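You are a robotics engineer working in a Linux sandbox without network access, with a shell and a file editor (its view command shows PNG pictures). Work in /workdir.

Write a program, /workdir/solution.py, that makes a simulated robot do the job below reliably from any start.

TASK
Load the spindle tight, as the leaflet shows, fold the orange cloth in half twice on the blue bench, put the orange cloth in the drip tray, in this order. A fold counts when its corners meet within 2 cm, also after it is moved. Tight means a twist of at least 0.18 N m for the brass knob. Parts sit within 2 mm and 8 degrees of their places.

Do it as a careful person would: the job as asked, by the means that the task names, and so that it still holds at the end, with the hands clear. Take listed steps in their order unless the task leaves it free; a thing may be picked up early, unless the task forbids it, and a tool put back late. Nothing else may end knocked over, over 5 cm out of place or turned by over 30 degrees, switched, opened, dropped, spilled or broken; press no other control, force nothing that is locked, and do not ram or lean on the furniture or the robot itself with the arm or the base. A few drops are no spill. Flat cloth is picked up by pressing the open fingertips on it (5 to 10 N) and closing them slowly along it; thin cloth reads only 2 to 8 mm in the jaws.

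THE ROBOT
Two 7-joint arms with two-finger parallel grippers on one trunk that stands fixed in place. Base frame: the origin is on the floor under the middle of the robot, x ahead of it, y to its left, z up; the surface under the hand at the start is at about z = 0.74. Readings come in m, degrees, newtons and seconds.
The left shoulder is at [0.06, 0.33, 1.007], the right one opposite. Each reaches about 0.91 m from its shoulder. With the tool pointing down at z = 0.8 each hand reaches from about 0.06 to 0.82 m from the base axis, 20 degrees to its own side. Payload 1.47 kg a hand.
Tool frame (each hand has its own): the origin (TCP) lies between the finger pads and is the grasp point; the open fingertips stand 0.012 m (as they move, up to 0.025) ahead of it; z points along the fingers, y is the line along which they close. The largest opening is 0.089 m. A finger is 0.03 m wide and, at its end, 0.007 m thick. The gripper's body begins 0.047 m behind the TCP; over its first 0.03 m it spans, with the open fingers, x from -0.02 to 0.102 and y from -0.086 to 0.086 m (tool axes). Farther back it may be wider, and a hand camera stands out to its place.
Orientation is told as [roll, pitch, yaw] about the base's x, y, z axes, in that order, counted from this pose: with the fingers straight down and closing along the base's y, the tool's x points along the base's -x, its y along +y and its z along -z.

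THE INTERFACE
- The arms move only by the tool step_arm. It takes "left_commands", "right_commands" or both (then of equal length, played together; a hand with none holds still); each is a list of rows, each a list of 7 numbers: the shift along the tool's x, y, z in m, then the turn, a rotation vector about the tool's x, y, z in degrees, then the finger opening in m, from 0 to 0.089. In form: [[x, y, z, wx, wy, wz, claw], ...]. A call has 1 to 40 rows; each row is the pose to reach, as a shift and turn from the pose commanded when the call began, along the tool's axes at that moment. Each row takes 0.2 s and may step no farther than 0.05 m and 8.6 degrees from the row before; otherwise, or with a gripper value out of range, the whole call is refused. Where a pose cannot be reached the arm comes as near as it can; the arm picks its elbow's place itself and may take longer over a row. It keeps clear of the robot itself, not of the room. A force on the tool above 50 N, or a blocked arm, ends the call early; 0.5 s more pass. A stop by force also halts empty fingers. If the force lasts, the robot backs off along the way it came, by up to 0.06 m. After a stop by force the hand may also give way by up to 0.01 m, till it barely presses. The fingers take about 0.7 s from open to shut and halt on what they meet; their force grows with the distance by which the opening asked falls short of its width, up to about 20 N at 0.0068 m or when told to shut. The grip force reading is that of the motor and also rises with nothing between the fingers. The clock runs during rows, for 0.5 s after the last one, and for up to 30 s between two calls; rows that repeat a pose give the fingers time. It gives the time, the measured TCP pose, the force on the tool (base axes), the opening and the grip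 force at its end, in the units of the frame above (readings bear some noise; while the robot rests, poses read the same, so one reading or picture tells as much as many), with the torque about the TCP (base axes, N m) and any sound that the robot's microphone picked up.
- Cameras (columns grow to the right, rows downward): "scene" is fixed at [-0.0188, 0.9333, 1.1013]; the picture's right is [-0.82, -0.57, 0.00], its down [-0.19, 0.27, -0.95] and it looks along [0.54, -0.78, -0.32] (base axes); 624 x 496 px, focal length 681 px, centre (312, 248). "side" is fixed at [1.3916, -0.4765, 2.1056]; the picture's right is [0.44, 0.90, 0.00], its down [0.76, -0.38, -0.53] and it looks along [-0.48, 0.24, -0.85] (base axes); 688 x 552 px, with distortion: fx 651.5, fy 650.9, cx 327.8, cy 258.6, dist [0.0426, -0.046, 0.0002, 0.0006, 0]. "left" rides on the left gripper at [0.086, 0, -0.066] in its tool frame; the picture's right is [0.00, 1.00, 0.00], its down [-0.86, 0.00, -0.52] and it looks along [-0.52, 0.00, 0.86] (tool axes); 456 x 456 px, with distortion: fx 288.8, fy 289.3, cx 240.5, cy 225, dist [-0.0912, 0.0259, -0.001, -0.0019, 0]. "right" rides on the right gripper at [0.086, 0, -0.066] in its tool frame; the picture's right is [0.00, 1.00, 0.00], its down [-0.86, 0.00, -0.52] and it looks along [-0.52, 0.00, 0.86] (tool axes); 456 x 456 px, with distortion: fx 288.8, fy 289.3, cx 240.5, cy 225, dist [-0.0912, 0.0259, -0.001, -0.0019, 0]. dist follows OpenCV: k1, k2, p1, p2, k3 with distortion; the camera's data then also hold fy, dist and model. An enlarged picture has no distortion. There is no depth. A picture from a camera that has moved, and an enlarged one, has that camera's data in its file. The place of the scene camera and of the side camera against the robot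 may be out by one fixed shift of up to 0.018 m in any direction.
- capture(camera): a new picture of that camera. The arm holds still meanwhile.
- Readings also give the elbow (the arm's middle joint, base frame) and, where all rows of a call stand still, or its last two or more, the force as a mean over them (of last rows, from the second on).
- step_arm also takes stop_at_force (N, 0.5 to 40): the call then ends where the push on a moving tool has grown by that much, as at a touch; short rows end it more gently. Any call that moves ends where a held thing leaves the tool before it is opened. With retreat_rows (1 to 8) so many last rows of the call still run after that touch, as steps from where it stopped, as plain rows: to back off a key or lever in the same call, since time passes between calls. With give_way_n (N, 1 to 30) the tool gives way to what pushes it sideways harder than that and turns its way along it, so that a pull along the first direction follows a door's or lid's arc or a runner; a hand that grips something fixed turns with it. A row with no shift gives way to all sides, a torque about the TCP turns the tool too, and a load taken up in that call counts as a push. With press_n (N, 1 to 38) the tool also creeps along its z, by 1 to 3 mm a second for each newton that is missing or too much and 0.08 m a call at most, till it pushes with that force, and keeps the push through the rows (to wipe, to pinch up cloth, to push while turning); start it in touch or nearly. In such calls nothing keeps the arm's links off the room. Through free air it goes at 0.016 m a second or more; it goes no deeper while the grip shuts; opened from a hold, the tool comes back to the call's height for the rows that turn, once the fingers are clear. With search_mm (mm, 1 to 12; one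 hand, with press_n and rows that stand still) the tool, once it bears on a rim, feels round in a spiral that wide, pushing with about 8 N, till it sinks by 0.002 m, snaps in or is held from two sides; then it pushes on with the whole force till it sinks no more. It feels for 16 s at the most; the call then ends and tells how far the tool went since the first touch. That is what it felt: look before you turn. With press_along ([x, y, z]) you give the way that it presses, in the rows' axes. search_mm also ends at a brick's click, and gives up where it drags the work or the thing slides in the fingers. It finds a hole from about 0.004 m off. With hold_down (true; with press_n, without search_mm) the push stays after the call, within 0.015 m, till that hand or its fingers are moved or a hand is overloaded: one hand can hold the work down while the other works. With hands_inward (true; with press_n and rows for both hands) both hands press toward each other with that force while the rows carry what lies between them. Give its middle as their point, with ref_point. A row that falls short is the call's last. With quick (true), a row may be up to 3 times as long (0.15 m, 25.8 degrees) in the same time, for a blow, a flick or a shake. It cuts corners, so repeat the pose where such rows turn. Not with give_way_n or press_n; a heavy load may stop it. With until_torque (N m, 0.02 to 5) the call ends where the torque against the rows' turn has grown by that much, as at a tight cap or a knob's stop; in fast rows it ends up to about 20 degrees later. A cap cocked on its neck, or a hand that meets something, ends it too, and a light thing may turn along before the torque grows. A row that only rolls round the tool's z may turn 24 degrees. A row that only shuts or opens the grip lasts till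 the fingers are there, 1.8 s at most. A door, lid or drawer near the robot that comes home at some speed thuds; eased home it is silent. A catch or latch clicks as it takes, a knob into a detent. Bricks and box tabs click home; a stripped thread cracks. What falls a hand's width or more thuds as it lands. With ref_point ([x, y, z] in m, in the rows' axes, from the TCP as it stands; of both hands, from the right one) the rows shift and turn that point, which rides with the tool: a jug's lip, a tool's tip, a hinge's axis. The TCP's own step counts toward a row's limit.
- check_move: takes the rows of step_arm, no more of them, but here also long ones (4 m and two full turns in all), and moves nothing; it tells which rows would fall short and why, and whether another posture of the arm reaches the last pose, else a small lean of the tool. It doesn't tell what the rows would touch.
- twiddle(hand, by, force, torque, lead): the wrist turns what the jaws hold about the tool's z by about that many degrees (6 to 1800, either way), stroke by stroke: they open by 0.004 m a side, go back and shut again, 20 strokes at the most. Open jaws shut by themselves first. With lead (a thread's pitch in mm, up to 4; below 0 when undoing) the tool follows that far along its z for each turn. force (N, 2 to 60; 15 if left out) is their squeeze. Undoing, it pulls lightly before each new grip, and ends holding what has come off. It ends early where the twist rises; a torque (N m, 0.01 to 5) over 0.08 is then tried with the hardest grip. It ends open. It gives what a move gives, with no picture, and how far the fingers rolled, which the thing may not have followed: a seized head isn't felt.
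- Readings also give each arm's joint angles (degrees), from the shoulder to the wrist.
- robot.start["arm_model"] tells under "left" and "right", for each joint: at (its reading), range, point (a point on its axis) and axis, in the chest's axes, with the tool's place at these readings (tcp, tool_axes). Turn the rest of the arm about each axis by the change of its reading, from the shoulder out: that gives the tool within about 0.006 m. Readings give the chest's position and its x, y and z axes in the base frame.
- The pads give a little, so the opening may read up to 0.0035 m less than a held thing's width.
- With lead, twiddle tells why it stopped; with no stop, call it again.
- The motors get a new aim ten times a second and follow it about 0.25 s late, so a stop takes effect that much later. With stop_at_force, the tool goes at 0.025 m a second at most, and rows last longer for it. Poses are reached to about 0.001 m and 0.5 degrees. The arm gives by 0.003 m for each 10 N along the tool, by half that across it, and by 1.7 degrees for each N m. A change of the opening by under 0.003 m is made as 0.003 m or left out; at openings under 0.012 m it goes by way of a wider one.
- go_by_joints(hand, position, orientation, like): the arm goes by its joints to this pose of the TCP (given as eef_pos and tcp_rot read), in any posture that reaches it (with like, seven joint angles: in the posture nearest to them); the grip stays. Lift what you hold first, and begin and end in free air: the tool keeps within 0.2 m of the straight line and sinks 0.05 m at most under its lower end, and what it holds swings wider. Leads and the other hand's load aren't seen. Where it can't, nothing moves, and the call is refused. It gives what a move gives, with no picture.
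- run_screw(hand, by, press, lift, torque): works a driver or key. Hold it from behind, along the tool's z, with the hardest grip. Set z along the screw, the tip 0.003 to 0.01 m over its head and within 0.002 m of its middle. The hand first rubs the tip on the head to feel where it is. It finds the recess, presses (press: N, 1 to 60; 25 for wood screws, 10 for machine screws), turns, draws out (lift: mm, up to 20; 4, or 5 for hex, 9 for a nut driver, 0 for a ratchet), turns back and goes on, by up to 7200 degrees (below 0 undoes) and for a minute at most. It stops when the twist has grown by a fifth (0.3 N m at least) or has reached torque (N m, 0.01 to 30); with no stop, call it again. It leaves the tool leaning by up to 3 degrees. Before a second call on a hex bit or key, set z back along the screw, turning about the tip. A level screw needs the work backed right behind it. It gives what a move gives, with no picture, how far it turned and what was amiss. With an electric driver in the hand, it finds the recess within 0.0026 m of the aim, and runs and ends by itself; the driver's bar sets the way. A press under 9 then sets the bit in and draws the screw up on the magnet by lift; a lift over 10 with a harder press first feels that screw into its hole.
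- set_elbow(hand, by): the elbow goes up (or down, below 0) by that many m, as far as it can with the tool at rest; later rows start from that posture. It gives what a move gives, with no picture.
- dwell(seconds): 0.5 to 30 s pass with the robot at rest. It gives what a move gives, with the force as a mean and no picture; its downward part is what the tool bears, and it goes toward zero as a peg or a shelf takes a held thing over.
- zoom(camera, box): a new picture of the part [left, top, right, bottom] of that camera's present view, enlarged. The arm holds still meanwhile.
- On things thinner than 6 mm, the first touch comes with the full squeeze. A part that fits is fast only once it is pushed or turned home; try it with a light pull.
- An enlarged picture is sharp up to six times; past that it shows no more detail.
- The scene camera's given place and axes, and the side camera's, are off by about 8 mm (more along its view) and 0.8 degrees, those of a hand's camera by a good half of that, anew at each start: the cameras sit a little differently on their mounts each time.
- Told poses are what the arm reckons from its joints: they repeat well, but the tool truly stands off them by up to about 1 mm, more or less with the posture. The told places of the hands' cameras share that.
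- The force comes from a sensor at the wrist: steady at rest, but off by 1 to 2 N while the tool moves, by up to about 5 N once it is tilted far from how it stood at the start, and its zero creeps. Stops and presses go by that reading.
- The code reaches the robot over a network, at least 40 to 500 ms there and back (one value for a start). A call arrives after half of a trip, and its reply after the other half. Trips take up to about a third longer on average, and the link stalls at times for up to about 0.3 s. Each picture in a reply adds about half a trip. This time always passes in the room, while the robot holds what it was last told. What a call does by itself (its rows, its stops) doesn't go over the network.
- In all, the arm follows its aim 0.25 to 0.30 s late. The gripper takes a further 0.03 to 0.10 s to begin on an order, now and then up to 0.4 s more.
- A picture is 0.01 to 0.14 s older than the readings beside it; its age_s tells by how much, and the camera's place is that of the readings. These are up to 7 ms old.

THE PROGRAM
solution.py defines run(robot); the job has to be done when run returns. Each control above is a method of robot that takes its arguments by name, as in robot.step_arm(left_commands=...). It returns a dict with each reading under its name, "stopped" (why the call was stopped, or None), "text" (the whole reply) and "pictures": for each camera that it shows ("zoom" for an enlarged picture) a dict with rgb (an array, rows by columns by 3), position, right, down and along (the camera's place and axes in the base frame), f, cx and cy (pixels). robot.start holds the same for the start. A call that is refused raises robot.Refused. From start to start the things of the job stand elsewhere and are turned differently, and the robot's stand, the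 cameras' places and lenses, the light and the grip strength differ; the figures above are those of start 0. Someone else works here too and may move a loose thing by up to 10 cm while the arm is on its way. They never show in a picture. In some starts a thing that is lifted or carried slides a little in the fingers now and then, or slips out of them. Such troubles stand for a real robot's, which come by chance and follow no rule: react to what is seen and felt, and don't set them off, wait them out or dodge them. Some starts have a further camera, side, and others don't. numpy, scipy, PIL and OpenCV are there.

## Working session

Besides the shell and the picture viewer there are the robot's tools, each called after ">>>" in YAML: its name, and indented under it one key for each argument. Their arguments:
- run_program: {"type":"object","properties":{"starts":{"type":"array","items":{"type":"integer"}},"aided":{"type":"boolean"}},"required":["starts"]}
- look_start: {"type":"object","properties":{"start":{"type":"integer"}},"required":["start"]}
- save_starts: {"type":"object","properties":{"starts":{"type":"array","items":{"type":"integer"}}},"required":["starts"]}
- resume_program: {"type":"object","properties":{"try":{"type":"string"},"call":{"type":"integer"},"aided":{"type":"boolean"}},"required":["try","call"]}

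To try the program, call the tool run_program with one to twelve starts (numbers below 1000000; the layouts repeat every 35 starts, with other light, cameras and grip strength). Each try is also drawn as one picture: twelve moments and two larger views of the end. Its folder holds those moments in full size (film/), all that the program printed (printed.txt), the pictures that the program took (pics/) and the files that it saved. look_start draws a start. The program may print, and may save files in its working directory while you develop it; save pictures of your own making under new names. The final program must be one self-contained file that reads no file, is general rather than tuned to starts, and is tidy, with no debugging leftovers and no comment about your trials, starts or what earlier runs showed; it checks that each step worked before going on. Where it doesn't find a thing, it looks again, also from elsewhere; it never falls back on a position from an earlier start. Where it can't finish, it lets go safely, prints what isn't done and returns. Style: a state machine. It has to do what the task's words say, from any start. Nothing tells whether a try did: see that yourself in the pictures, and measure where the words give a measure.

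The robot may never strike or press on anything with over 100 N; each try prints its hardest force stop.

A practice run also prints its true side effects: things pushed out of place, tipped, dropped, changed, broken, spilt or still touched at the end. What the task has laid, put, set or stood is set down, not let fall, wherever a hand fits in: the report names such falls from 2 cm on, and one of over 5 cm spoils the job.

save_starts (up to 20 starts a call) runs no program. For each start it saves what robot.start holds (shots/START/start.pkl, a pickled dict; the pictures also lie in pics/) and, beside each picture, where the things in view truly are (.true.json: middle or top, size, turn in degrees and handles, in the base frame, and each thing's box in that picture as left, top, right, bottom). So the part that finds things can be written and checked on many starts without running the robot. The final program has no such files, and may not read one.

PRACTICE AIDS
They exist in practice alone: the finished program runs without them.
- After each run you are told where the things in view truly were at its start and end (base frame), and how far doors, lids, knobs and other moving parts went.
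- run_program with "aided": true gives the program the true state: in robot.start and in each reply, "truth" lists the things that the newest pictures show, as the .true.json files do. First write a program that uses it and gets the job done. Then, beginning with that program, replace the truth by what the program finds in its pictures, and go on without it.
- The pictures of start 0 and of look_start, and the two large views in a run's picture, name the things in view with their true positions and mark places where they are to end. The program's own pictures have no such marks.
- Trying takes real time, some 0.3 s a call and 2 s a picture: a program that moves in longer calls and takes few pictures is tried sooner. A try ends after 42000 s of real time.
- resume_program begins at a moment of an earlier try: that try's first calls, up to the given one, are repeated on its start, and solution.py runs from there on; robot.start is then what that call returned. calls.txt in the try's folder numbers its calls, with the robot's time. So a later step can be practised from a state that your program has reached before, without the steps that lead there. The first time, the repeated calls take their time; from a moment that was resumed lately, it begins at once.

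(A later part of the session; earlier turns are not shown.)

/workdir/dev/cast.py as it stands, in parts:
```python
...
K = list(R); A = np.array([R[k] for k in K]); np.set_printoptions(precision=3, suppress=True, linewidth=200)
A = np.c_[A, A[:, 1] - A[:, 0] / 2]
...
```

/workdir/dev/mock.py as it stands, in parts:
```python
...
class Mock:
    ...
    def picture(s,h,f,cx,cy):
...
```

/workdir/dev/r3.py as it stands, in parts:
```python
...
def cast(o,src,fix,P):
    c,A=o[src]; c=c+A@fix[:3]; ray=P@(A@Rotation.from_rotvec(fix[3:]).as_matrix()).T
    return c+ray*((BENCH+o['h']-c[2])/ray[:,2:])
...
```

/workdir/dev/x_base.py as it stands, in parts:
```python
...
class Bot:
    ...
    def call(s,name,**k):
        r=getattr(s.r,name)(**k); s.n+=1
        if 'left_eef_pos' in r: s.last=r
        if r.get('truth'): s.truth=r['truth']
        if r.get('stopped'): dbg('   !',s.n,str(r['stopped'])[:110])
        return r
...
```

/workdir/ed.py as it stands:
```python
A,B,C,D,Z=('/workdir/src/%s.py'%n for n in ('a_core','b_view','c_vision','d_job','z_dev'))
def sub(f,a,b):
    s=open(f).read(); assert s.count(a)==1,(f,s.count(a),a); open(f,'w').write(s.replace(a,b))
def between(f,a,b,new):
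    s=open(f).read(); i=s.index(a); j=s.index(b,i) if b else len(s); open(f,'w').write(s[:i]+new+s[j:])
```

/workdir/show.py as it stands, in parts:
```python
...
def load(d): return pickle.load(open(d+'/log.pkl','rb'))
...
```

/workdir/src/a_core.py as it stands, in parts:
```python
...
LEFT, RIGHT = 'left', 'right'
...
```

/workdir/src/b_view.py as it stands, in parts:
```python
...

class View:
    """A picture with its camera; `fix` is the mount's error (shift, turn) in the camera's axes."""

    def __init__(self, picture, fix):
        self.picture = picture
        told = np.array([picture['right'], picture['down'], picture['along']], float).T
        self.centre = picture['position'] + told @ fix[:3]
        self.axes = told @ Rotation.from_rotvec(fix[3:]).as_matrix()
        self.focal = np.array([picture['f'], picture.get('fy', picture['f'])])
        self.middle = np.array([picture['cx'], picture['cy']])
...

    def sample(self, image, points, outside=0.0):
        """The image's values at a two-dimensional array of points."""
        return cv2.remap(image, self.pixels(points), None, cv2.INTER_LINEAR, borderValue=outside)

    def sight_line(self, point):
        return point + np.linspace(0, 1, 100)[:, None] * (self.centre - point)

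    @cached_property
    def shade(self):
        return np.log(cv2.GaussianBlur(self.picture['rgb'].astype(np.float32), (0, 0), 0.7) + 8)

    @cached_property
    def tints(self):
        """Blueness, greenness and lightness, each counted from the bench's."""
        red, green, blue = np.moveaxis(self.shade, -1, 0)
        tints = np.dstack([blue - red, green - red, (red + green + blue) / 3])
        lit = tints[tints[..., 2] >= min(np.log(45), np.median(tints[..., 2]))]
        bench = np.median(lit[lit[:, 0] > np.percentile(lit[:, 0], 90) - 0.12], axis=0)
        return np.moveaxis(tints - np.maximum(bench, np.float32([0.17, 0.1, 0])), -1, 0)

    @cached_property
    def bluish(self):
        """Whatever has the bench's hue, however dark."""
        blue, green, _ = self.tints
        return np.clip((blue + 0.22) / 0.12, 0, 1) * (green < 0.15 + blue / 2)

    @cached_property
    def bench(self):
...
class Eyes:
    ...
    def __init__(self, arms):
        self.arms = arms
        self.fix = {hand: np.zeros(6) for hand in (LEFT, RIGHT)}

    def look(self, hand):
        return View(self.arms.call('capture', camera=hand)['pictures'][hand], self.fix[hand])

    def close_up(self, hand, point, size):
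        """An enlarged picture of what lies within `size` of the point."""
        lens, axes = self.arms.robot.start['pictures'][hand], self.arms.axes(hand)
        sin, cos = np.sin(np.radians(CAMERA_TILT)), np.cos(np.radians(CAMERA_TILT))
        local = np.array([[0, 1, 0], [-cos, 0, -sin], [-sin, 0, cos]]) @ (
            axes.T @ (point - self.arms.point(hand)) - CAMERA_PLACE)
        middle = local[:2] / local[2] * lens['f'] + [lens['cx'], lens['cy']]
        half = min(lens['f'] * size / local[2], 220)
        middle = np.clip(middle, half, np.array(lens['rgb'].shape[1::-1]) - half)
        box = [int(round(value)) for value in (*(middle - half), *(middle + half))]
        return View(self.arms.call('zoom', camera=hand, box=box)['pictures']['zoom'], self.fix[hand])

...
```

>>> save_starts:
  starts: [1079,1080,1081,1082,1083,1084,1085,1086,1087,1088,1089,1090,1091,1092,1093,1094,1095,1096,1097,1098]

```text
shots/1079: start.pkl, pics/000_scene.true.json, pics/000_right.true.json, pics/000_left.true.json, pics/000_side.true.json
shots/1080: start.pkl, pics/000_scene.true.json, pics/000_right.true.json, pics/000_left.true.json, pics/000_side.true.json
shots/1081: start.pkl, pics/000_scene.true.json, pics/000_right.true.json, pics/000_left.true.json, pics/000_side.true.json
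shots/1082: start.pkl, pics/000_scene.true.json, pics/000_right.true.json, pics/000_left.true.json, pics/000_side.true.json
shots/1083: start.pkl, pics/000_scene.true.json, pics/000_right.true.json, pics/000_left.true.json, pics/000_side.true.json
shots/1084: start.pkl, pics/000_scene.true.json, pics/000_right.true.json, pics/000_left.true.json, pics/000_side.true.json
shots/1085: start.pkl, pics/000_scene.true.json, pics/000_right.true.json, pics/000_left.true.json, pics/000_side.true.json
shots/1086: start.pkl, pics/000_scene.true.json, pics/000_right.true.json, pics/000_left.true.json, pics/000_side.true.json
shots/1087: start.pkl, pics/000_scene.true.json, pics/000_right.true.json, pics/000_left.true.json, pics/000_side.true.json
shots/1088: start.pkl, pics/000_scene.true.json, pics/000_right.true.json, pics/000_left.true.json, pics/000_side.true.json
shots/1089: start.pkl, pics/000_scene.true.json, pics/000_right.true.json, pics/000_left.true.json, pics/000_side.true.json
shots/1090: start.pkl, pics/000_scene.true.json, pics/000_right.true.json, pics/000_left.true.json, pics/000_side.true.json
shots/1091: start.pkl, pics/000_scene.true.json, pics/000_right.true.json, pics/000_left.true.json, pics/000_side.true.json
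shots/1092: start.pkl, pics/000_scene.true.json, pics/000_right.true.json, pics/000_left.true.json, pics/000_side.true.json
shots/1093: start.pkl, pics/000_scene.true.json, pics/000_right.true.json, pics/000_left.true.json, pics/000_side.true.json
shots/1094: start.pkl, pics/000_scene.true.json, pics/000_right.true.json, pics/000_left.true.json, pics/000_side.true.json
shots/1095: start.pkl, pics/000_scene.true.json, pics/000_right.true.json, pics/000_left.true.json, pics/000_side.true.json
shots/1096: start.pkl, pics/000_scene.true.json, pics/000_right.true.json, pics/000_left.true.json, pics/000_side.true.json
shots/1097: start.pkl, pics/000_scene.true.json, pics/000_right.true.json, pics/000_left.true.json, pics/000_side.true.json
shots/1098: start.pkl, pics/000_scene.true.json, pics/000_right.true.json, pics/000_left.true.json, pics/000_side.true.json
```

>>> save_starts:
  starts: [1099,1100,1101,1102,1103,1104,1105,1106,1107,1108,1109,1110,1111,1112,1113,1114,1115,1116,1117,1118]

```text
shots/1099: start.pkl, pics/000_scene.true.json, pics/000_right.true.json, pics/000_left.true.json, pics/000_side.true.json
shots/1100: start.pkl, pics/000_scene.true.json, pics/000_right.true.json, pics/000_left.true.json, pics/000_side.true.json
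shots/1101: start.pkl, pics/000_scene.true.json, pics/000_right.true.json, pics/000_left.true.json, pics/000_side.true.json
shots/1102: start.pkl, pics/000_scene.true.json, pics/000_right.true.json, pics/000_left.true.json, pics/000_side.true.json
shots/1103: start.pkl, pics/000_scene.true.json, pics/000_right.true.json, pics/000_left.true.json, pics/000_side.true.json
shots/1104: start.pkl, pics/000_scene.true.json, pics/000_right.true.json, pics/000_left.true.json, pics/000_side.true.json
shots/1105: start.pkl, pics/000_scene.true.json, pics/000_right.true.json, pics/000_left.true.json, pics/000_side.true.json
shots/1106: start.pkl, pics/000_scene.true.json, pics/000_right.true.json, pics/000_left.true.json, pics/000_side.true.json
shots/1107: start.pkl, pics/000_scene.true.json, pics/000_right.true.json, pics/000_left.true.json, pics/000_side.true.json
shots/1108: start.pkl, pics/000_scene.true.json, pics/000_right.true.json, pics/000_left.true.json, pics/000_side.true.json
shots/1109: start.pkl, pics/000_scene.true.json, pics/000_right.true.json, pics/000_left.true.json, pics/000_side.true.json
shots/1110: start.pkl, pics/000_scene.true.json, pics/000_right.true.json, pics/000_left.true.json, pics/000_side.true.json
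shots/1111: start.pkl, pics/000_scene.true.json, pics/000_right.true.json, pics/000_left.true.json, pics/000_side.true.json
shots/1112: start.pkl, pics/000_scene.true.json, pics/000_right.true.json, pics/000_left.true.json, pics/000_side.true.json
shots/1113: start.pkl, pics/000_scene.true.json, pics/000_right.true.json, pics/000_left.true.json, pics/000_side.true.json
shots/1114: start.pkl, pics/000_scene.true.json, pics/000_right.true.json, pics/000_left.true.json, pics/000_side.true.json
shots/1115: start.pkl, pics/000_scene.true.json, pics/000_right.true.json, pics/000_left.true.json, pics/000_side.true.json
shots/1116: start.pkl, pics/000_scene.true.json, pics/000_right.true.json, pics/000_left.true.json, pics/000_side.true.json
shots/1117: start.pkl, pics/000_scene.true.json, pics/000_right.true.json, pics/000_left.true.json, pics/000_side.true.json
shots/1118: start.pkl, pics/000_scene.true.json, pics/000_right.true.json, pics/000_left.true.json, pics/000_side.true.json
```

```bash
cd /workdir; python3 dev/cast.py; python3 - <<'E'
import cv2, numpy as np, pickle
R = pickle.load(open('dev/cast.pkl', 'rb')); K = list(R); A = np.array([R[k] for k in K])
pick = [K[j] for j in (*np.argsort(A[:, 0])[:3], *np.argsort(A[:, 0])[-2:], *np.argsort(A[:, 2])[:2], *np.argsort(A[:, 2])[-2:], np.argmax(A[:, 3]), np.argmin(A[:, 4]), np.argmax(A[:, 4]))]
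ims = []
for s, h in pick:
    im = cv2.resize(cv2.imread(f'shots/{s}/pics/000_{h}.png'), (300, 300), interpolation=cv2.INTER_AREA); cv2.putText(im, f'{s}{h[0]}', (3, 16), 0, 0.6, (0, 255, 0), 2); ims.append(im)
cv2.imwrite('v.png', np.vstack([np.hstack(ims[i:i + 4]) for i in (0, 4, 8)]))
E
```

```text
320
blue [0.228 0.281 0.321 0.363 0.425] sd 0.064 | 474r=-0.0199 1084r=0.171 1033r=0.174 1101r=0.18 1113r=0.182 1042r=0.197 4l=0.198 | 1105l=0.451 27r=0.453 1041r=0.455 1095l=0.465 28r=0.472 1044r=0.492 1036l=0.582
green [0.128 0.16  0.181 0.203 0.237] sd 0.035 | 474r=-0.0171 1033r=0.0902 1101r=0.0975 1014r=0.105 1060r=0.11 1084r=0.114 1042r=0.116 | 28r=0.252 14r=0.257 1105l=0.26 1095l=0.266 27r=0.271 1044r=0.291 1036l=0.335
light [127.157 137.068 146.613 155.169 166.538] sd 13.202 | 1112r=115 25r=116 1085l=120 25l=121 1085r=121 1110r=122 1066l=122 | 1098l=174 1091l=175 1072l=176 7l=180 1089l=194 1037r=202 1019l=210
noise [0.003 0.003 0.004 0.005 0.007] sd 0.001 | 1098l=0.00229 1031l=0.00236 1089l=0.00237 1028l=0.00241 1044l=0.00246 1078l=0.0025 1079l=0.00252 | 11r=0.00697 1064r=0.00706 22r=0.00709 1095r=0.00712 1036r=0.00725 1059l=0.0073 1103r=0.00733
sharp [1.833 2.058 2.228 2.403 2.707] sd 0.263 | 0l=1.73 1098r=1.73 1013r=1.73 35r=1.74 1056r=1.75 1117l=1.76 1021r=1.76 | 1114r=2.79 29l=2.8 1022l=2.81 1103l=2.83 1007l=2.83 1087l=2.85 1075l=2.89
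clipped [0.    0.    0.    0.004 0.027] sd 0.02 | 1002r=0 1002l=0 1012l=0 1012r=0 25r=0 25l=0 11r=0 | 1023l=0.0827 27l=0.0844 1091l=0.0854 7l=0.0882 1072l=0.118 1089l=0.159 1019l=0.199
tint [0.005 0.015 0.021 0.028 0.037] sd 0.01 | 474r=-0.00717 1045l=-0.0022 1108l=-0.000784 1090l=-0.000207 1080r=-8.26e-05 16l=0.000976 29r=0.00136 | 1036l=0.0438 1057l=0.0443 1044r=0.0448 27r=0.045 1049l=0.0462 1048l=0.0548 1101l=0.059
```

View /workdir/v.png

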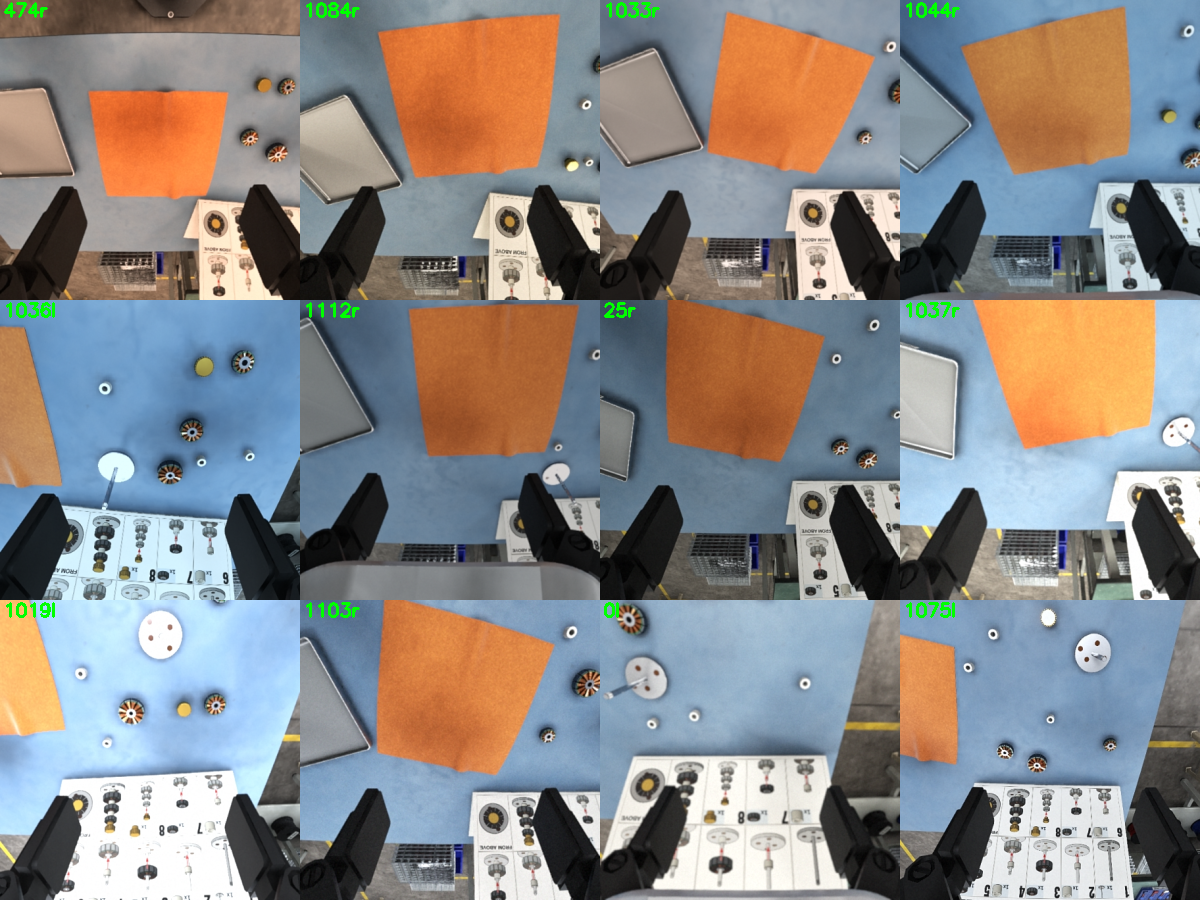

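```bash
cd /workdir && cat dev/data.py; ls -t dev/*.py | head -8; for f in $(ls -t dev/e*.py | head -3); do echo "--- $f"; cat $f | cut -c1-220; done; ls runs/*/log.pkl | wc -l; grep -l 'cast\|gain' dev/*.py
```

```text
import pickle,glob,json,cv2,numpy as np,sys
sys.path.insert(0,'/workdir')
def src(*names):
    g={'note':lambda *a:None}
    exec(''.join(open(f'/workdir/src/{n}.py').read() for n in names),g); return g
def logs(pat):
    for d in sorted(glob.glob('/workdir/runs/'+pat),key=lambda d:(d.split('/')[-1][:3],int(d.split('start')[1]))):
        try: L=pickle.load(open(d+'/log.pkl','rb'))
        except Exception: continue
        for e in L: e['pic']['rgb']=cv2.imdecode(e['png'],1); e['run']=d.split('/')[-1]
        yield d.split('/')[-1],L
def shots(cam):
    for n in range(40):
        st=pickle.load(open(f'/workdir/shots/{n}/start.pkl','rb'))
        yield n,st['pictures'][cam],json.load(open(f'/workdir/shots/{n}/pics/000_{cam}.true.json'))['things']
dev/cast.py
dev/gen_res2.py
dev/gen_res.py
dev/far.py
dev/mock.py
dev/t24.py
dev/t23.py
dev/t22.py
--- dev/e24.py
Z=np.array([0,0,1.]); at=lambda p,z:np.array([p[0],p[1],z])
def run(robot):
    H='left'; G='right'; robot.start=robot.dwell(seconds=0.5)
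    b=Bot(robot); b.w[H]=0.036; b.fixed=SCENE0; sp=np.array([0.5615,0.131,0.865]); b.show(H)
    def tr():
        b.zoom_at('scene',[sp[0],sp[1],0.85],0.07)
        dbg('    ',[(t['name'][:5],t['centre'],t['yaw'],t['tilt']) for t in b.truth if t['name'] in('dipping spindle','brass knob','small stator','medium stator')])
    b.move(H,[*sp[:2],0.876],None,0.036)
    for tq in (0.12,0.2,0.25,0.3,0.4):
        r=b.call('twiddle',hand=H,by=120,force=60,torque=tq,lead=1.25); b.show(H,f'tw {tq}'); dbg([x for x in r['text'].split('\n') if not x.startswith(('left_','right_','time_s','chest'))]); tr()
--- dev/e23.py
Z=np.array([0,0,1.]); at=lambda p,z:np.array([p[0],p[1],z])
def run(robot):
    H='left'; G='right'; robot.start=robot.dwell(seconds=0.5)
    b=Bot(robot); b.w[H]=0.036; b.fixed=SCENE0; sp=np.array([0.5605,0.1308,0.865]); b.show(H)
    def tr():
        b.zoom_at('scene',[sp[0]-0.03,sp[1]-0.02,0.83],0.25)
        dbg('    ',[(t['name'][:5],t['centre'],t['yaw'],t['tilt']) for t in b.truth if t['name'] in('dipping spindle','brass knob','small stator','large stator')])
    def turn(a,step,w,hold=0,**k):
        n=int(np.ceil(abs(a)/step)); rows=[[0,0,0,0,0,a*(i+1)/n,w] for i in range(n)]
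        b.call('step_arm',left_commands=rows+[rows[-1]]*hold,**k); b.cmd[H]=b.pose(H); l=b.last; dbg('turn',a,l[H+'_eef_pos'],l[H+'_tcp_rot'],l[H+'_wrist_force'],l[H+'_wrist_torque'],l[H+'_gripper_width'],l[G+'_wrist_for
    d=sp[:2]-[0.06,-0.33]; az=np.degrees(np.arctan2(d[1],d[0])); u=np.r_[d/np.linalg.norm(d),0]
    b.move(H,[*sp[:2],0.8785],ori(az+205),0.036)
    R=ori(az-180,-64); W=0.052; P=at(sp,0.748)-u*0.016-R@[-0.015,0,tip_z(W)]; p=P-u*0.12+Z*0.12
    rpy=Rot.from_matrix(R@R0).as_euler('xyz',degrees=True)
    b.call('go_by_joints',hand=G,position=list(map(float,p)),orientation=list(map(float,rpy)),like=[az,35,0,120,0,-50,0]); b.cmd[G]=(p,R); dbg(b.last[G+'_joint angles'])
    b.move(G,P-u*0.07+Z*0.008,R,W); b.cap(G); b.move(G,P+Z*0.008,v=0.01,stop_at_force=4); b.show(G); dbg(b.last[G+'_joint angles'])
    b.by(G,-Z*0.015,v=0.002,stop_at_force=3); b.show(G,'touch'); dbg(P)
    b.grip(G,None,hold=8,press_n=22,press_along=list(map(float,R.T@-Z)),hold_down=True); b.show(G,'press'); tr(); b.cap('side')
    turn(0.01,1,0.0,hold=1)
    for i in range(10): turn(4,1.5,0.0,hold=2)
    tr()
    turn(0.01,1,0.036,hold=1); tr()
    turn(0.01,1,0.0,hold=1)
    for i in range(6): turn(-2,1,0.0,hold=2)
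    tr()
--- dev/e22.py
def run(robot):
    H='left'; robot.start=robot.dwell(seconds=0.5)
    b=Bot(robot); b.w[H]=0.036; b.fixed=SCENE0; sp=np.array([0.5605,0.1308,0.865]); b.show(H)
    def tr():
        b.zoom_at('scene',[sp[0],sp[1],0.83],0.14)
        dbg('    ',[(t['name'][:5],t['centre'],t['yaw'],t['tilt']) for t in b.truth if t['name'] in('dipping spindle','brass knob')])
    def turn(a,step,w,hold=0,**k):
        n=int(np.ceil(abs(a)/step)); rows=[[0,0,0,0,0,a*(i+1)/n,w] for i in range(n)]
        b.call('step_arm',left_commands=rows+[rows[-1]]*hold,**k); b.cmd[H]=b.pose(H); l=b.last; dbg('turn',a,l[H+'_eef_pos'],l[H+'_tcp_rot'],l[H+'_wrist_force'],l[H+'_wrist_torque'],l[H+'_gripper_width'])
    R=ori(150); b.move(H,[*sp[:2],0.8785],R,0.036); b.grip(H,0.0); 
    turn(0.01,1,0.0,hold=8,press_n=24); tr()
    for i in range(8): turn(6,2,0.0,press_n=24)
    tr(); dbg(b.last['text'][-300:])
280
dev/cast.py
dev/far.py
dev/gen_res.py
dev/r3.py
dev/t13.py
dev/t17.py
dev/t19.py
```

```bash
cd /workdir && python3 - <<'E'
from ed import *
between(B, "    @cached_property\n    def tints(self):", "    @cached_property\n    def bluish", '''    @cached_property
    def bench_tints(self):
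        """The tints of the bluest large area that is neither dark nor washed out."""
        tints = self.shade[self.shade[..., 0] < np.log(255)] @ TINTS.T
        lit = tints[tints[:, 2] >= min(np.log(45), np.median(tints[:, 2]))]
        return np.median(lit[lit[:, 0] > np.percentile(lit[:, 0], 90) - 0.12], axis=0)

    @cached_property
    def tints(self):
        """The tints of every pixel, counted from the bench's."""
        return np.moveaxis(self.shade @ TINTS.T - np.maximum(self.bench_tints, 0.55 * BENCH_TINTS), -1, 0)

''')
sub(B, '''class View:
''', '''TINTS = np.float32([[-1, 0, 1], [-1, 1, 0], [1 / 3] * 3])      # blueness, greenness, lightness of log RGB
BENCH_TINTS = np.float32([0.32, 0.18, 0.0])                     # in neutral light


class View:
''')
sub(B, '''        self.fix = {hand: np.zeros(6) for hand in (LEFT, RIGHT)}

    def look(self, hand):
        return View(self.arms.call('capture', camera=hand)['pictures'][hand], self.fix[hand])
''', '''        self.fix, self.gains = {hand: np.zeros(6) for hand in (LEFT, RIGHT)}, {}
        for hand, fix in self.fix.items():
            blue, green, _ = BENCH_TINTS - View(arms.robot.start['pictures'][hand], fix).bench_tints
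            self.gains[hand] = np.exp(np.array([0.0, green, blue]) - min(0.0, green, blue))

    def view(self, hand, picture):
        """The picture, rid of its camera's colour cast."""
        return View(dict(picture, rgb=np.minimum(picture['rgb'] * self.gains[hand], 255)), self.fix[hand])

    def look(self, hand):
        return self.view(hand, self.arms.call('capture', camera=hand)['pictures'][hand])
''')
sub(B, "return View(self.arms.call('zoom', camera=hand, box=box)['pictures']['zoom'], self.fix[hand])", "return self.view(hand, self.arms.call('zoom', camera=hand, box=box)['pictures']['zoom'])")
E
./bld a_core b_view c_vision d_job z_dev; cat mall
```

```text
#!/bin/bash
# mall [events]: the mock on all layouts
cd /workdir; export OMP_NUM_THREADS=1 OPENBLAS_NUM_THREADS=1
one() { n=$1; shift; MOCKDIR=/tmp/mock$n python3 dev/mock.py $n "$@" >/tmp/mock_$n.out 2>&1; echo "$n $(grep -c put_down /tmp/mock$n/dbg.txt)p $(grep '^plan' /tmp/mock$n/dbg.txt | tail -1 | sed "s/plan \['\(.\)[^]]*\]/\1/") $(grep 'PRINT\|rror\|Traceback' /tmp/mock$n/dbg.txt | sed 's/PRINT The spindle is loaded.*/OK/; s/PRINT //' | uniq -c | sed 's/^ *1 //; s/^ *//' | tr '\n' ';' | cut -c1-200)"; }
export -f one; seq 0 34 | xargs -P2 -I{} bash -c "one {} $*" | sort -n | tr '\n' '|'
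```

>>> run_program:
  starts: [474,1036,1019,1089,1037,1044,1072,1091,1085,1101,1095,1001]
  aided: true

```text
start 474: the program ran to its end; ended at 613 s after 286 calls; force stops 0; side effects: none; picture: runs/110_start474/film.png
truly, at the start (base frame, m): dipping spindle middle [0.552, 0.344, 0.795], turned -31.0 degrees; white spacer middle [0.428, 0.45, 0.747], turned -173.0 degrees; large stator middle [0.554, 0.221, 0.75], turned 4.0 degrees; white spacer middle [0.427, 0.33, 0.747], turned 79.0 degrees; medium stator middle [0.512, 0.14, 0.748], turned 178.0 degrees; white spacer middle [0.399, 0.29, 0.747], turned 179.0 degrees; small stator middle [0.394, 0.194, 0.747], turned -18.0 degrees; brass knob middle [0.39, 0.139, 0.751], turned 68.0 degrees; orange cloth middle [0.556, -0.073, 0.741], its own corners [[0.41, 0.074, 0.741], [0.405, -0.215, 0.741], [0.703, -0.22, 0.741], [0.704, 0.064, 0.741]], 100% lying open; blue bench top [0.65, -0.05, 0.74], turned -90.0 degrees; drip tray top [0.507, -0.403, 0.744], turned -87.0 degrees
truly, at the end (base frame, m): dipping spindle middle [0.554, 0.346, 0.795], turned -31.0 degrees; white spacer middle [0.553, 0.345, 0.82], turned -170.0 degrees; large stator middle [0.554, 0.346, 0.772], turned 4.0 degrees; white spacer middle [0.554, 0.346, 0.755], turned 80.0 degrees; medium stator middle [0.554, 0.346, 0.804], turned 178.0 degrees; white spacer middle [0.554, 0.346, 0.789], turned 179.0 degrees; small stator middle [0.553, 0.345, 0.834], turned -19.0 degrees; brass knob middle [0.554, 0.346, 0.853], turned 27.0 degrees; orange cloth middle [0.513, -0.407, 0.747], its own corners [[0.582, -0.334, 0.748], [0.578, -0.334, 0.746], [0.581, -0.342, 0.745], [0.578, -0.338, 0.75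]], 25% lying open; blue bench top [0.65, -0.05, 0.74], turned -90.0 degrees; drip tray top [0.507, -0.403, 0.744], turned -87.0 degrees; drip tray middle [0.507, -0.403, 0.75], turned -87.0 degrees

start 1036: the program ran to its end; ended at 559 s after 277 calls; force stops 0; side effects: none; picture: runs/110_start1036/film.png
truly, at the start (base frame, m): dipping spindle middle [0.578, 0.078, 0.795], turned -85.0 degrees; white spacer middle [0.424, 0.077, 0.747], turned -66.0 degrees; large stator middle [0.587, 0.183, 0.75], turned -30.0 degrees; white spacer middle [0.549, 0.334, 0.747], turned 18.0 degrees; medium stator middle [0.496, 0.217, 0.748], turned -167.0 degrees; white spacer middle [0.561, 0.242, 0.747], turned 39.0 degrees; small stator middle [0.384, 0.285, 0.747], turned -23.0 degrees; brass knob middle [0.391, 0.225, 0.751], turned -39.0 degrees; orange cloth middle [0.48, -0.182, 0.741], its own corners [[0.338, -0.031, 0.741], [0.325, -0.319, 0.741], [0.623, -0.333, 0.741], [0.632, -0.049, 0.741]], 100% lying open; blue bench top [0.65, -0.15, 0.74], turned -90.0 degrees; drip tray top [0.6, -0.472, 0.744], turned -106.0 degrees; leaflet middle [0.809, 0.112, 0.873], turned -97.0 degrees
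truly, at the end (base frame, m): dipping spindle middle [0.579, 0.078, 0.795], turned -86.0 degrees; white spacer middle [0.579, 0.079, 0.755], turned -66.0 degrees; large stator middle [0.579, 0.079, 0.772], turned -30.0 degrees; white spacer middle [0.579, 0.079, 0.82], turned 19.0 degrees; medium stator middle [0.579, 0.079, 0.804], turned -167.0 degrees; white spacer middle [0.579, 0.079, 0.789], turned 39.0 degrees; small stator middle [0.579, 0.079, 0.834], turned -31.0 degrees; brass knob middle [0.579, 0.078, 0.853], turned -98.0 degrees; orange cloth middle [0.597, -0.474, 0.747], its own corners [[0.684, -0.422, 0.748], [0.681, -0.422, 0.746], [0.682, -0.433, 0.745], [0.681, -0.426, 0.75]], 26% lying open; blue bench top [0.65, -0.15, 0.74], turned -90.0 degrees; drip tray top [0.6, -0.472, 0.744], turned -106.0 degrees; drip tray middle [0.6, -0.472, 0.75], turned -106.0 degrees

start 1019: the program ran to its end; ended at 744 s after 392 calls; force stops 0; side effects: none; picture: runs/110_start1019/film.png
truly, at the start (base frame, m): dipping spindle middle [0.346, 0.17, 0.795], turned 110.0 degrees; white spacer middle [0.237, 0.098, 0.747], turned -141.0 degrees; large stator middle [0.476, 0.114, 0.75], turned -16.0 degrees; white spacer middle [0.404, 0.028, 0.747], turned -97.0 degrees; medium stator middle [0.463, 0.275, 0.748], turned -55.0 degrees; white spacer middle [0.546, 0.055, 0.747], turned -29.0 degrees; small stator middle [0.283, 0.263, 0.747], turned -148.0 degrees; brass knob middle [0.47, 0.214, 0.751], turned 57.0 degrees; orange cloth middle [0.379, -0.179, 0.741], its own corners [[0.224, -0.042, 0.741], [0.237, -0.33, 0.741], [0.535, -0.316, 0.741], [0.518, -0.033, 0.741]], 100% lying open; blue bench top [0.55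, -0.15, 0.74], turned -90.0 degrees; drip tray top [0.43, -0.535, 0.744], turned -71.0 degrees; leaflet middle [0.738, 0.141, 0.873], turned -87.0 degrees; drip tray middle [0.43, -0.535, 0.75], turned -71.0 degrees
truly, at the end (base frame, m): dipping spindle middle [0.347, 0.177, 0.795], turned 111.0 degrees; white spacer middle [0.347, 0.178, 0.755], turned -141.0 degrees; large stator middle [0.346, 0.178, 0.772], turned -17.0 degrees; white spacer middle [0.346, 0.178, 0.789], turned -97.0 degrees; medium stator middle [0.346, 0.178, 0.804], turned 49.0 degrees; white spacer middle [0.347, 0.178, 0.82], turned -30.0 degrees; small stator middle [0.347, 0.178, 0.834], turned -151.0 degrees; brass knob middle [0.347, 0.177, 0.853], turned 0.0 degrees; orange cloth middle [0.443, -0.535, 0.747], its own corners [[0.486, -0.444, 0.748], [0.486, -0.445, 0.746], [0.493, -0.453, 0.745], [0.484, -0.448, 0.75]], 26% lying open; blue bench top [0.55, -0.15, 0.74], turned -90.0 degrees; drip tray top [0.43, -0.535, 0.744], turned -71.0 degrees; drip tray middle [0.43, -0.535, 0.75], turned -71.0 degrees

start 1089: the program ran to its end; ended at 639 s after 303 calls; force stops 0; side effects: none; picture: runs/110_start1089/film.png
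truly, at the start (base frame, m): dipping spindle middle [0.346, 0.17, 0.795], turned 110.0 degrees; white spacer middle [0.237, 0.098, 0.747], turned -141.0 degrees; large stator middle [0.476, 0.114, 0.75], turned -16.0 degrees; white spacer middle [0.404, 0.028, 0.747], turned -97.0 degrees; medium stator middle [0.463, 0.275, 0.748], turned -55.0 degrees; white spacer middle [0.546, 0.055, 0.747], turned -29.0 degrees; small stator middle [0.283, 0.263, 0.747], turned -148.0 degrees; brass knob middle [0.47, 0.214, 0.751], turned 57.0 degrees; orange cloth middle [0.379, -0.179, 0.741], its own corners [[0.224, -0.042, 0.741], [0.237, -0.33, 0.741], [0.535, -0.316, 0.741], [0.518, -0.033, 0.741]], 100% lying open; blue bench top [0.55, -0.15, 0.74], turned -90.0 degrees; drip tray top [0.43, -0.535, 0.744], turned -71.0 degrees; leaflet middle [0.738, 0.141, 0.873], turned -87.0 degrees; drip tray middle [0.43, -0.535, 0.75], turned -71.0 degrees
truly, at the end (base frame, m): dipping spindle middle [0.35, 0.171, 0.795], turned 109.0 degrees; white spacer middle [0.35, 0.17, 0.755], turned -143.0 degrees; large stator middle [0.35, 0.171, 0.772], turned -20.0 degrees; white spacer middle [0.35, 0.17, 0.789], turned -96.0 degrees; medium stator middle [0.35, 0.171, 0.804], turned -50.0 degrees; white spacer middle [0.35, 0.171, 0.82], turned -22.0 degrees; small stator middle [0.35, 0.171, 0.834], turned -151.0 degrees; brass knob middle [0.35, 0.171, 0.853], turned 5.0 degrees; orange cloth middle [0.44, -0.541, 0.748], its own corners [[0.486, -0.452, 0.748], [0.484, -0.454, 0.746], [0.49, -0.46, 0.745], [0.484, -0.456, 0.75]], 26% lying open; blue bench top [0.55, -0.15, 0.74], turned -90.0 degrees; drip tray top [0.43, -0.535, 0.744], turned -71.0 degrees;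 drip tray middle [0.43, -0.535, 0.75], turned -71.0 degrees

start 1037: the program ran to its end; ended at 654 s after 293 calls; force stops 0; side effects: none; picture: runs/110_start1037/film.png
truly, at the start (base frame, m): dipping spindle middle [0.547, 0.162, 0.795], turned 127.0 degrees; white spacer middle [0.293, 0.134, 0.747], turned 157.0 degrees; large stator middle [0.436, 0.251, 0.75], turned 37.0 degrees; white spacer middle [0.311, 0.341, 0.747], turned -157.0 degrees; medium stator middle [0.41, 0.432, 0.748], turned -137.0 degrees; white spacer middle [0.296, 0.297, 0.747], turned 125.0 degrees; small stator middle [0.344, 0.286, 0.747], turned -171.0 degrees; brass knob middle [0.602, 0.269, 0.751], turned 177.0 degrees; orange cloth middle [0.42, -0.075, 0.741], its own corners [[0.244, 0.035, 0.741], [0.305, -0.248, 0.741], [0.596, -0.185, 0.741], [0.533, 0.092, 0.741]], 100% lying open; blue bench top [0.55, -0.05, 0.74], turned -90.0 degrees; drip tray top [0.478, -0.426, 0.744], turned -107.0 degrees; leaflet middle [0.756, 0.252, 0.873], turned -90.0 degrees; drip tray middle [0.478, -0.426, 0.75], turned -107.0 degrees
truly, at the end (base frame, m): dipping spindle middle [0.552, 0.166, 0.795], turned 126.0 degrees; white spacer middle [0.552, 0.165, 0.755], turned 137.0 degrees; large stator middle [0.552, 0.165, 0.772], turned 39.0 degrees; white spacer middle [0.552, 0.166, 0.82], turned -157.0 degrees; medium stator middle [0.552, 0.165, 0.804], turned -139.0 degrees; white spacer middle [0.552, 0.165, 0.789], turned 122.0 degrees; small stator middle [0.552, 0.166, 0.834], turned -171.0 degrees; brass knob middle [0.552, 0.166, 0.853], turned -130.0 degrees; orange cloth middle [0.473, -0.435, 0.748], its own corners [[0.56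, -0.386, 0.749], [0.556, -0.385, 0.747], [0.557, -0.392, 0.745], [0.557, -0.388, 0.75]], 26% lying open; blue bench top [0.55, -0.05, 0.74], turned -90.0 degrees; drip tray top [0.478, -0.426, 0.744], turned -107.0 degrees; drip tray middle [0.478, -0.426, 0.75], turned -107.0 degrees

start 1044: the program ran to its end; ended at 821 s after 372 calls; force stops 0; side effects: none; picture: runs/110_start1044/film.png
truly, at the start (base frame, m): dipping spindle middle [0.425, 0.301, 0.795], turned -131.0 degrees; white spacer middle [0.368, 0.214, 0.747], turned -71.0 degrees; large stator middle [0.633, 0.319, 0.75], turned 9.0 degrees; white spacer middle [0.33, 0.409, 0.747], turned 98.0 degrees; medium stator middle [0.537, 0.315, 0.748], turned 119.0 degrees; white spacer middle [0.431, 0.553, 0.747], turned -127.0 degrees; small stator middle [0.324, 0.322, 0.747], turned 92.0 degrees; brass knob middle [0.521, 0.22, 0.751], turned -66.0 degrees; orange cloth middle [0.511, -0.01, 0.741], its own corners [[0.336, 0.101, 0.741], [0.395, -0.182, 0.741], [0.687, -0.121, 0.741], [0.625, 0.156, 0.741]], 100% lying open; blue bench top [0.6, 0.0, 0.74], turned -90.0 degrees; drip tray top [0.518, -0.343, 0.744], turned -53.0 degrees; leaflet middle [0.816, 0.305, 0.873], turned -92.0 degrees; drip tray middle [0.518, -0.343, 0.75], turned -53.0 degrees
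truly, at the end (base frame, m): dipping spindle middle [0.427, 0.304, 0.795], turned -124.0 degrees; white spacer middle [0.427, 0.304, 0.755], turned 35.0 degrees; large stator middle [0.427, 0.305, 0.772], turned 16.0 degrees; white spacer middle [0.427, 0.304, 0.789], turned 104.0 degrees; medium stator middle [0.427, 0.305, 0.804], turned 115.0 degrees; white spacer middle [0.427, 0.304, 0.82], turned 83.0 degrees; small stator middle [0.427, 0.305, 0.834], turned 91.0 degrees; brass knob middle [0.427, 0.304, 0.853], turned -127.0 degrees; orange cloth middle [0.528, -0.344, 0.748], its own corners [[0.54, -0.245, 0.748], [0.538, -0.246, 0.746], [0.545, -0.25, 0.745], [0.539, -0.249, 0.75]], 27% lying open; blue bench top [0.6, 0.0, 0.74], turned -90.0 degrees; drip tray top [0.518, -0.343, 0.744], turned -53.0 degrees; drip tray middle [0.518, -0.343, 0.75], turned -53.0 degrees

start 1072: the program ran to its end; ended at 559 s after 281 calls; force stops 0; side effects: none; picture: runs/110_start1072/film.png
truly, at the start (base frame, m): dipping spindle middle [0.547, 0.163, 0.795], turned 127.0 degrees; white spacer middle [0.293, 0.134, 0.747], turned 157.0 degrees; large stator middle [0.435, 0.251, 0.75], turned 37.0 degrees; white spacer middle [0.311, 0.342, 0.747], turned -157.0 degrees; medium stator middle [0.41, 0.432, 0.748], turned -137.0 degrees; white spacer middle [0.296, 0.297, 0.747], turned 125.0 degrees; small stator middle [0.343, 0.286, 0.747], turned -171.0 degrees; brass knob middle [0.601, 0.269, 0.751], turned 178.0 degrees; orange cloth middle [0.42, -0.075, 0.741], its own corners [[0.244, 0.035, 0.741], [0.305, -0.247, 0.741], [0.596, -0.184, 0.741], [0.533, 0.092, 0.741]], 100% lying open; blue bench top [0.55, -0.05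, 0.74], turned -90.0 degrees; drip tray top [0.478, -0.426, 0.744], turned -107.0 degrees; leaflet middle [0.756, 0.253, 0.873], turned -90.0 degrees; drip tray middle [0.478, -0.426, 0.75], turned -107.0 degrees
truly, at the end (base frame, m): dipping spindle middle [0.551, 0.163, 0.795], turned 127.0 degrees; white spacer middle [0.551, 0.164, 0.755], turned 136.0 degrees; large stator middle [0.551, 0.164, 0.772], turned 24.0 degrees; white spacer middle [0.551, 0.163, 0.82], turned -163.0 degrees; medium stator middle [0.551, 0.164, 0.804], turned -142.0 degrees; white spacer middle [0.551, 0.164, 0.789], turned 121.0 degrees; small stator middle [0.551, 0.163, 0.834], turned -177.0 degrees; brass knob middle [0.551, 0.163, 0.853], turned -123.0 degrees; orange cloth middle [0.482, -0.432, 0.748], its own corners [[0.57, -0.382, 0.748], [0.566, -0.383, 0.746], [0.565, -0.39, 0.745], [0.566, -0.385, 0.75]], 26% lying open; blue bench top [0.55, -0.05, 0.74], turned -90.0 degrees; drip tray top [0.478, -0.426, 0.744], turned -107.0 degrees; drip tray middle [0.478, -0.426, 0.75], turned -107.0 degrees

start 1091: the program ran to its end; ended at 802 s after 386 calls; force stops 0; side effects: none; picture: runs/110_start1091/film.png
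truly, at the start (base frame, m): dipping spindle middle [0.567, 0.241, 0.795], turned -108.0 degrees; white spacer middle [0.503, 0.314, 0.747], turned -100.0 degrees; large stator middle [0.381, 0.223, 0.75], turned 113.0 degrees; white spacer middle [0.552, 0.124, 0.747], turned 135.0 degrees; medium stator middle [0.253, 0.236, 0.748], turned 24.0 degrees; white spacer middle [0.386, 0.381, 0.747], turned 119.0 degrees; small stator middle [0.315, 0.12, 0.747], turned -103.0 degrees; brass knob middle [0.239, 0.103, 0.751], turned -131.0 degrees; orange cloth middle [0.42, -0.07, 0.741], its own corners [[0.285, 0.087, 0.741], [0.259, -0.2, 0.741], [0.555, -0.228, 0.741], [0.578, 0.056, 0.741]], 100% lying open; blue bench top [0.55, -0.05, 0.74], turned -90.0 degrees; drip tray top [0.507, -0.365, 0.744], turned -86.0 degrees; drip tray middle [0.507, -0.365, 0.75], turned -86.0 degrees; leaflet middle [0.754, 0.255, 0.873], turned -97.0 degrees
truly, at the end (base frame, m): dipping spindle middle [0.572, 0.244, 0.795], turned -108.0 degrees; white spacer middle [0.572, 0.244, 0.755], turned -99.0 degrees; large stator middle [0.572, 0.244, 0.772], turned 112.0 degrees; white spacer middle [0.572, 0.244, 0.789], turned 172.0 degrees; medium stator middle [0.572, 0.244, 0.804], turned 122.0 degrees; white spacer middle [0.572, 0.244, 0.82], turned 119.0 degrees; small stator middle [0.571, 0.244, 0.834], turned -103.0 degrees; brass knob middle [0.572, 0.244, 0.853], turned 140.0 degrees; orange cloth middle [0.505, -0.376, 0.748], its own corners [[0.567, -0.298, 0.748], [0.563, -0.298, 0.746], [0.568, -0.305, 0.745], [0.565, -0.301, 0.75]], 26% lying open; blue bench top [0.55, -0.05, 0.74], turned -90.0 degrees; drip tray top [0.507, -0.365, 0.744], turned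 -86.0 degrees; drip tray middle [0.507, -0.365, 0.75], turned -86.0 degrees

start 1085: the program ran to its end; ended at 683 s after 288 calls; force stops 0; side effects: none; picture: runs/110_start1085/film.png
truly, at the start (base frame, m): dipping spindle middle [0.558, 0.13, 0.795], turned -176.0 degrees; white spacer middle [0.641, 0.12, 0.747], turned -160.0 degrees; large stator middle [0.415, 0.253, 0.75], turned 59.0 degrees; white spacer middle [0.626, 0.206, 0.747], turned 55.0 degrees; medium stator middle [0.47, 0.134, 0.748], turned 82.0 degrees; white spacer middle [0.566, 0.404, 0.747], turned -103.0 degrees; small stator middle [0.426, 0.331, 0.747], turned -12.0 degrees; brass knob middle [0.355, 0.401, 0.751], turned -77.0 degrees; orange cloth middle [0.455, -0.135, 0.741], its own corners [[0.314, 0.017, 0.741], [0.299, -0.271, 0.741], [0.596, -0.287, 0.741], [0.608, -0.004, 0.741]], 100% lying open; blue bench top [0.6, -0.1, 0.74], turned -90.0 degrees; drip tray top [0.495, -0.453, 0.744], turned -82.0 degrees; drip tray middle [0.495, -0.453, 0.75], turned -82.0 degrees
truly, at the end (base frame, m): dipping spindle middle [0.56, 0.127, 0.795], turned -167.0 degrees; white spacer middle [0.56, 0.128, 0.755], turned -152.0 degrees; large stator middle [0.56, 0.128, 0.772], turned 67.0 degrees; white spacer middle [0.56, 0.128, 0.789], turned 64.0 degrees; medium stator middle [0.56, 0.128, 0.804], turned 81.0 degrees; white spacer middle [0.56, 0.128, 0.82], turned -101.0 degrees; small stator middle [0.56, 0.128, 0.834], turned -12.0 degrees; brass knob middle [0.56, 0.127, 0.853], turned -34.0 degrees; orange cloth middle [0.489, -0.45, 0.748], its own corners [[0.55, -0.371, 0.747], [0.546, -0.371, 0.746], [0.553, -0.38, 0.745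], [0.55, -0.376, 0.75]], 26% lying open; blue bench top [0.6, -0.1, 0.74], turned -90.0 degrees; drip tray top [0.495, -0.453, 0.744], turned -82.0 degrees; drip tray middle [0.495, -0.453, 0.75], turned -82.0 degrees

start 1101: the program ran to its end; ended at 596 s after 291 calls; force stops 0; side effects: none; picture: runs/110_start1101/film.png
truly, at the start (base frame, m): dipping spindle middle [0.672, 0.194, 0.795], turned -51.0 degrees; white spacer middle [0.644, 0.287, 0.747], turned 118.0 degrees; large stator middle [0.409, 0.466, 0.75], turned 166.0 degrees; white spacer middle [0.547, 0.31, 0.747], turned -93.0 degrees; medium stator middle [0.438, 0.255, 0.748], turned 54.0 degrees; white spacer middle [0.331, 0.331, 0.747], turned 52.0 degrees; small stator middle [0.426, 0.127, 0.747], turned -173.0 degrees; brass knob middle [0.537, 0.231, 0.751], turned -108.0 degrees; orange cloth middle [0.511, -0.033, 0.741], its own corners [[0.386, 0.13, 0.751], [0.345, -0.157, 0.741], [0.64, -0.195, 0.741], [0.673, 0.087, 0.741]], 99% lying open; blue bench top [0.65, -0.05, 0.74], turned -90.0 degrees; drip tray top [0.564, -0.416, 0.744], turned -102.0 degrees; leaflet middle [0.862, 0.315, 0.873], turned -88.0 degrees
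truly, at the end (base frame, m): dipping spindle middle [0.68, 0.193, 0.795], turned -53.0 degrees; white spacer middle [0.68, 0.193, 0.755], turned 141.0 degrees; large stator middle [0.68, 0.193, 0.772], turned 173.0 degrees; white spacer middle [0.68, 0.193, 0.789], turned -87.0 degrees; medium stator middle [0.68, 0.193, 0.804], turned 50.0 degrees; white spacer middle [0.68, 0.193, 0.82], turned 55.0 degrees; small stator middle [0.68, 0.193, 0.834], turned -169.0 degrees; brass knob middle [0.68, 0.193, 0.853], turned -170.0 degrees; orange cloth middle [0.567, -0.416, 0.748], its own corners [[0.65, -0.36, 0.748], [0.645, -0.358, 0.746], [0.647, -0.367, 0.745], [0.647, -0.363, 0.75]], 26% lying open; blue bench top [0.65, -0.05, 0.74], turned -90.0 degrees; drip tray top [0.564, -0.416, 0.744], turned -102.0 degrees; drip tray middle [0.564, -0.416, 0.75], turned -102.0 degrees

start 1095: the program ran to its end; ended at 622 s after 287 calls; force stops 0; side effects: none; picture: runs/110_start1095/film.png
truly, at the start (base frame, m): dipping spindle middle [0.512, 0.092, 0.795], turned 5.0 degrees; white spacer middle [0.487, 0.429, 0.747], turned -30.0 degrees; large stator middle [0.527, 0.356, 0.75], turned 94.0 degrees; white spacer middle [0.418, 0.199, 0.747], turned 179.0 degrees; medium stator middle [0.665, 0.217, 0.748], turned -137.0 degrees; white spacer middle [0.578, 0.076, 0.747], turned 177.0 degrees; small stator middle [0.622, 0.289, 0.747], turned -6.0 degrees; brass knob middle [0.665, 0.111, 0.751], turned 67.0 degrees; orange cloth middle [0.6, -0.112, 0.741], its own corners [[0.434, 0.013, 0.741], [0.472, -0.276, 0.741], [0.766, -0.237, 0.741], [0.727, 0.044, 0.741]], 100% lying open; blue bench top [0.7, -0.1, 0.74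], turned -90.0 degrees; drip tray top [0.54, -0.395, 0.744], turned -75.0 degrees; drip tray middle [0.54, -0.395, 0.75], turned -75.0 degrees; leaflet middle [0.847, 0.212, 0.873], turned -88.0 degrees
truly, at the end (base frame, m): dipping spindle middle [0.519, 0.095, 0.795], turned 5.0 degrees; white spacer middle [0.518, 0.096, 0.82], turned -38.0 degrees; large stator middle [0.519, 0.095, 0.772], turned 92.0 degrees; white spacer middle [0.519, 0.096, 0.789], turned 174.0 degrees; medium stator middle [0.519, 0.095, 0.804], turned -134.0 degrees; white spacer middle [0.519, 0.095, 0.755], turned 174.0 degrees; small stator middle [0.518, 0.096, 0.834], turned -11.0 degrees; brass knob middle [0.519, 0.095, 0.853], turned 76.0 degrees; orange cloth middle [0.546, -0.399, 0.748], its own corners [[0.599, -0.314, 0.748], [0.597, -0.315, 0.747], [0.6, -0.32, 0.745], [0.596, -0.318, 0.75]], 27% lying open; blue bench top [0.7, -0.1, 0.74], turned -90.0 degrees; drip tray top [0.54, -0.398, 0.744], turned -76.0 degrees; drip tray middle [0.54, -0.398, 0.75], turned -76.0 degrees

start 1001: the program ran to its end; ended at 814 s after 388 calls; force stops 0; side effects: none; picture: runs/110_start1001/film.png
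truly, at the start (base frame, m): dipping spindle middle [0.578, 0.078, 0.795], turned -85.0 degrees; white spacer middle [0.424, 0.077, 0.747], turned -66.0 degrees; large stator middle [0.587, 0.183, 0.75], turned -30.0 degrees; white spacer middle [0.549, 0.334, 0.747], turned 18.0 degrees; medium stator middle [0.496, 0.217, 0.748], turned -167.0 degrees; white spacer middle [0.561, 0.242, 0.747], turned 39.0 degrees; small stator middle [0.384, 0.285, 0.747], turned -23.0 degrees; brass knob middle [0.391, 0.225, 0.751], turned -39.0 degrees; orange cloth middle [0.48, -0.182, 0.741], its own corners [[0.338, -0.031, 0.741], [0.325, -0.319, 0.741], [0.623, -0.333, 0.741], [0.632, -0.049, 0.741]], 100% lying open; blue bench top [0.65, -0.15, 0.74], turned -90.0 degrees; drip tray top [0.6, -0.472, 0.744], turned -106.0 degrees; drip tray middle [0.6, -0.472, 0.75], turned -106.0 degrees
truly, at the end (base frame, m): dipping spindle middle [0.581, 0.077, 0.795], turned -86.0 degrees; white spacer middle [0.58, 0.077, 0.755], turned 176.0 degrees; large stator middle [0.581, 0.078, 0.772], turned 142.0 degrees; white spacer middle [0.581, 0.077, 0.82], turned 15.0 degrees; medium stator middle [0.58, 0.077, 0.804], turned 59.0 degrees; white spacer middle [0.58, 0.077, 0.789], turned -180.0 degrees; small stator middle [0.581, 0.077, 0.834], turned -24.0 degrees; brass knob middle [0.581, 0.077, 0.853], turned -107.0 degrees; orange cloth middle [0.594, -0.476, 0.747], its own corners [[0.678, -0.422, 0.748], [0.675, -0.421, 0.746], [0.677, -0.429, 0.745], [0.675, -0.424, 0.75]], 26% lying open; blue bench top [0.65, -0.15, 0.74], turned -90.0 degrees; drip tray top [0.6, -0.472, 0.744], turned -106.0 degrees; drip tray middle [0.6, -0.472, 0.75], turned -106.0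 degrees
```

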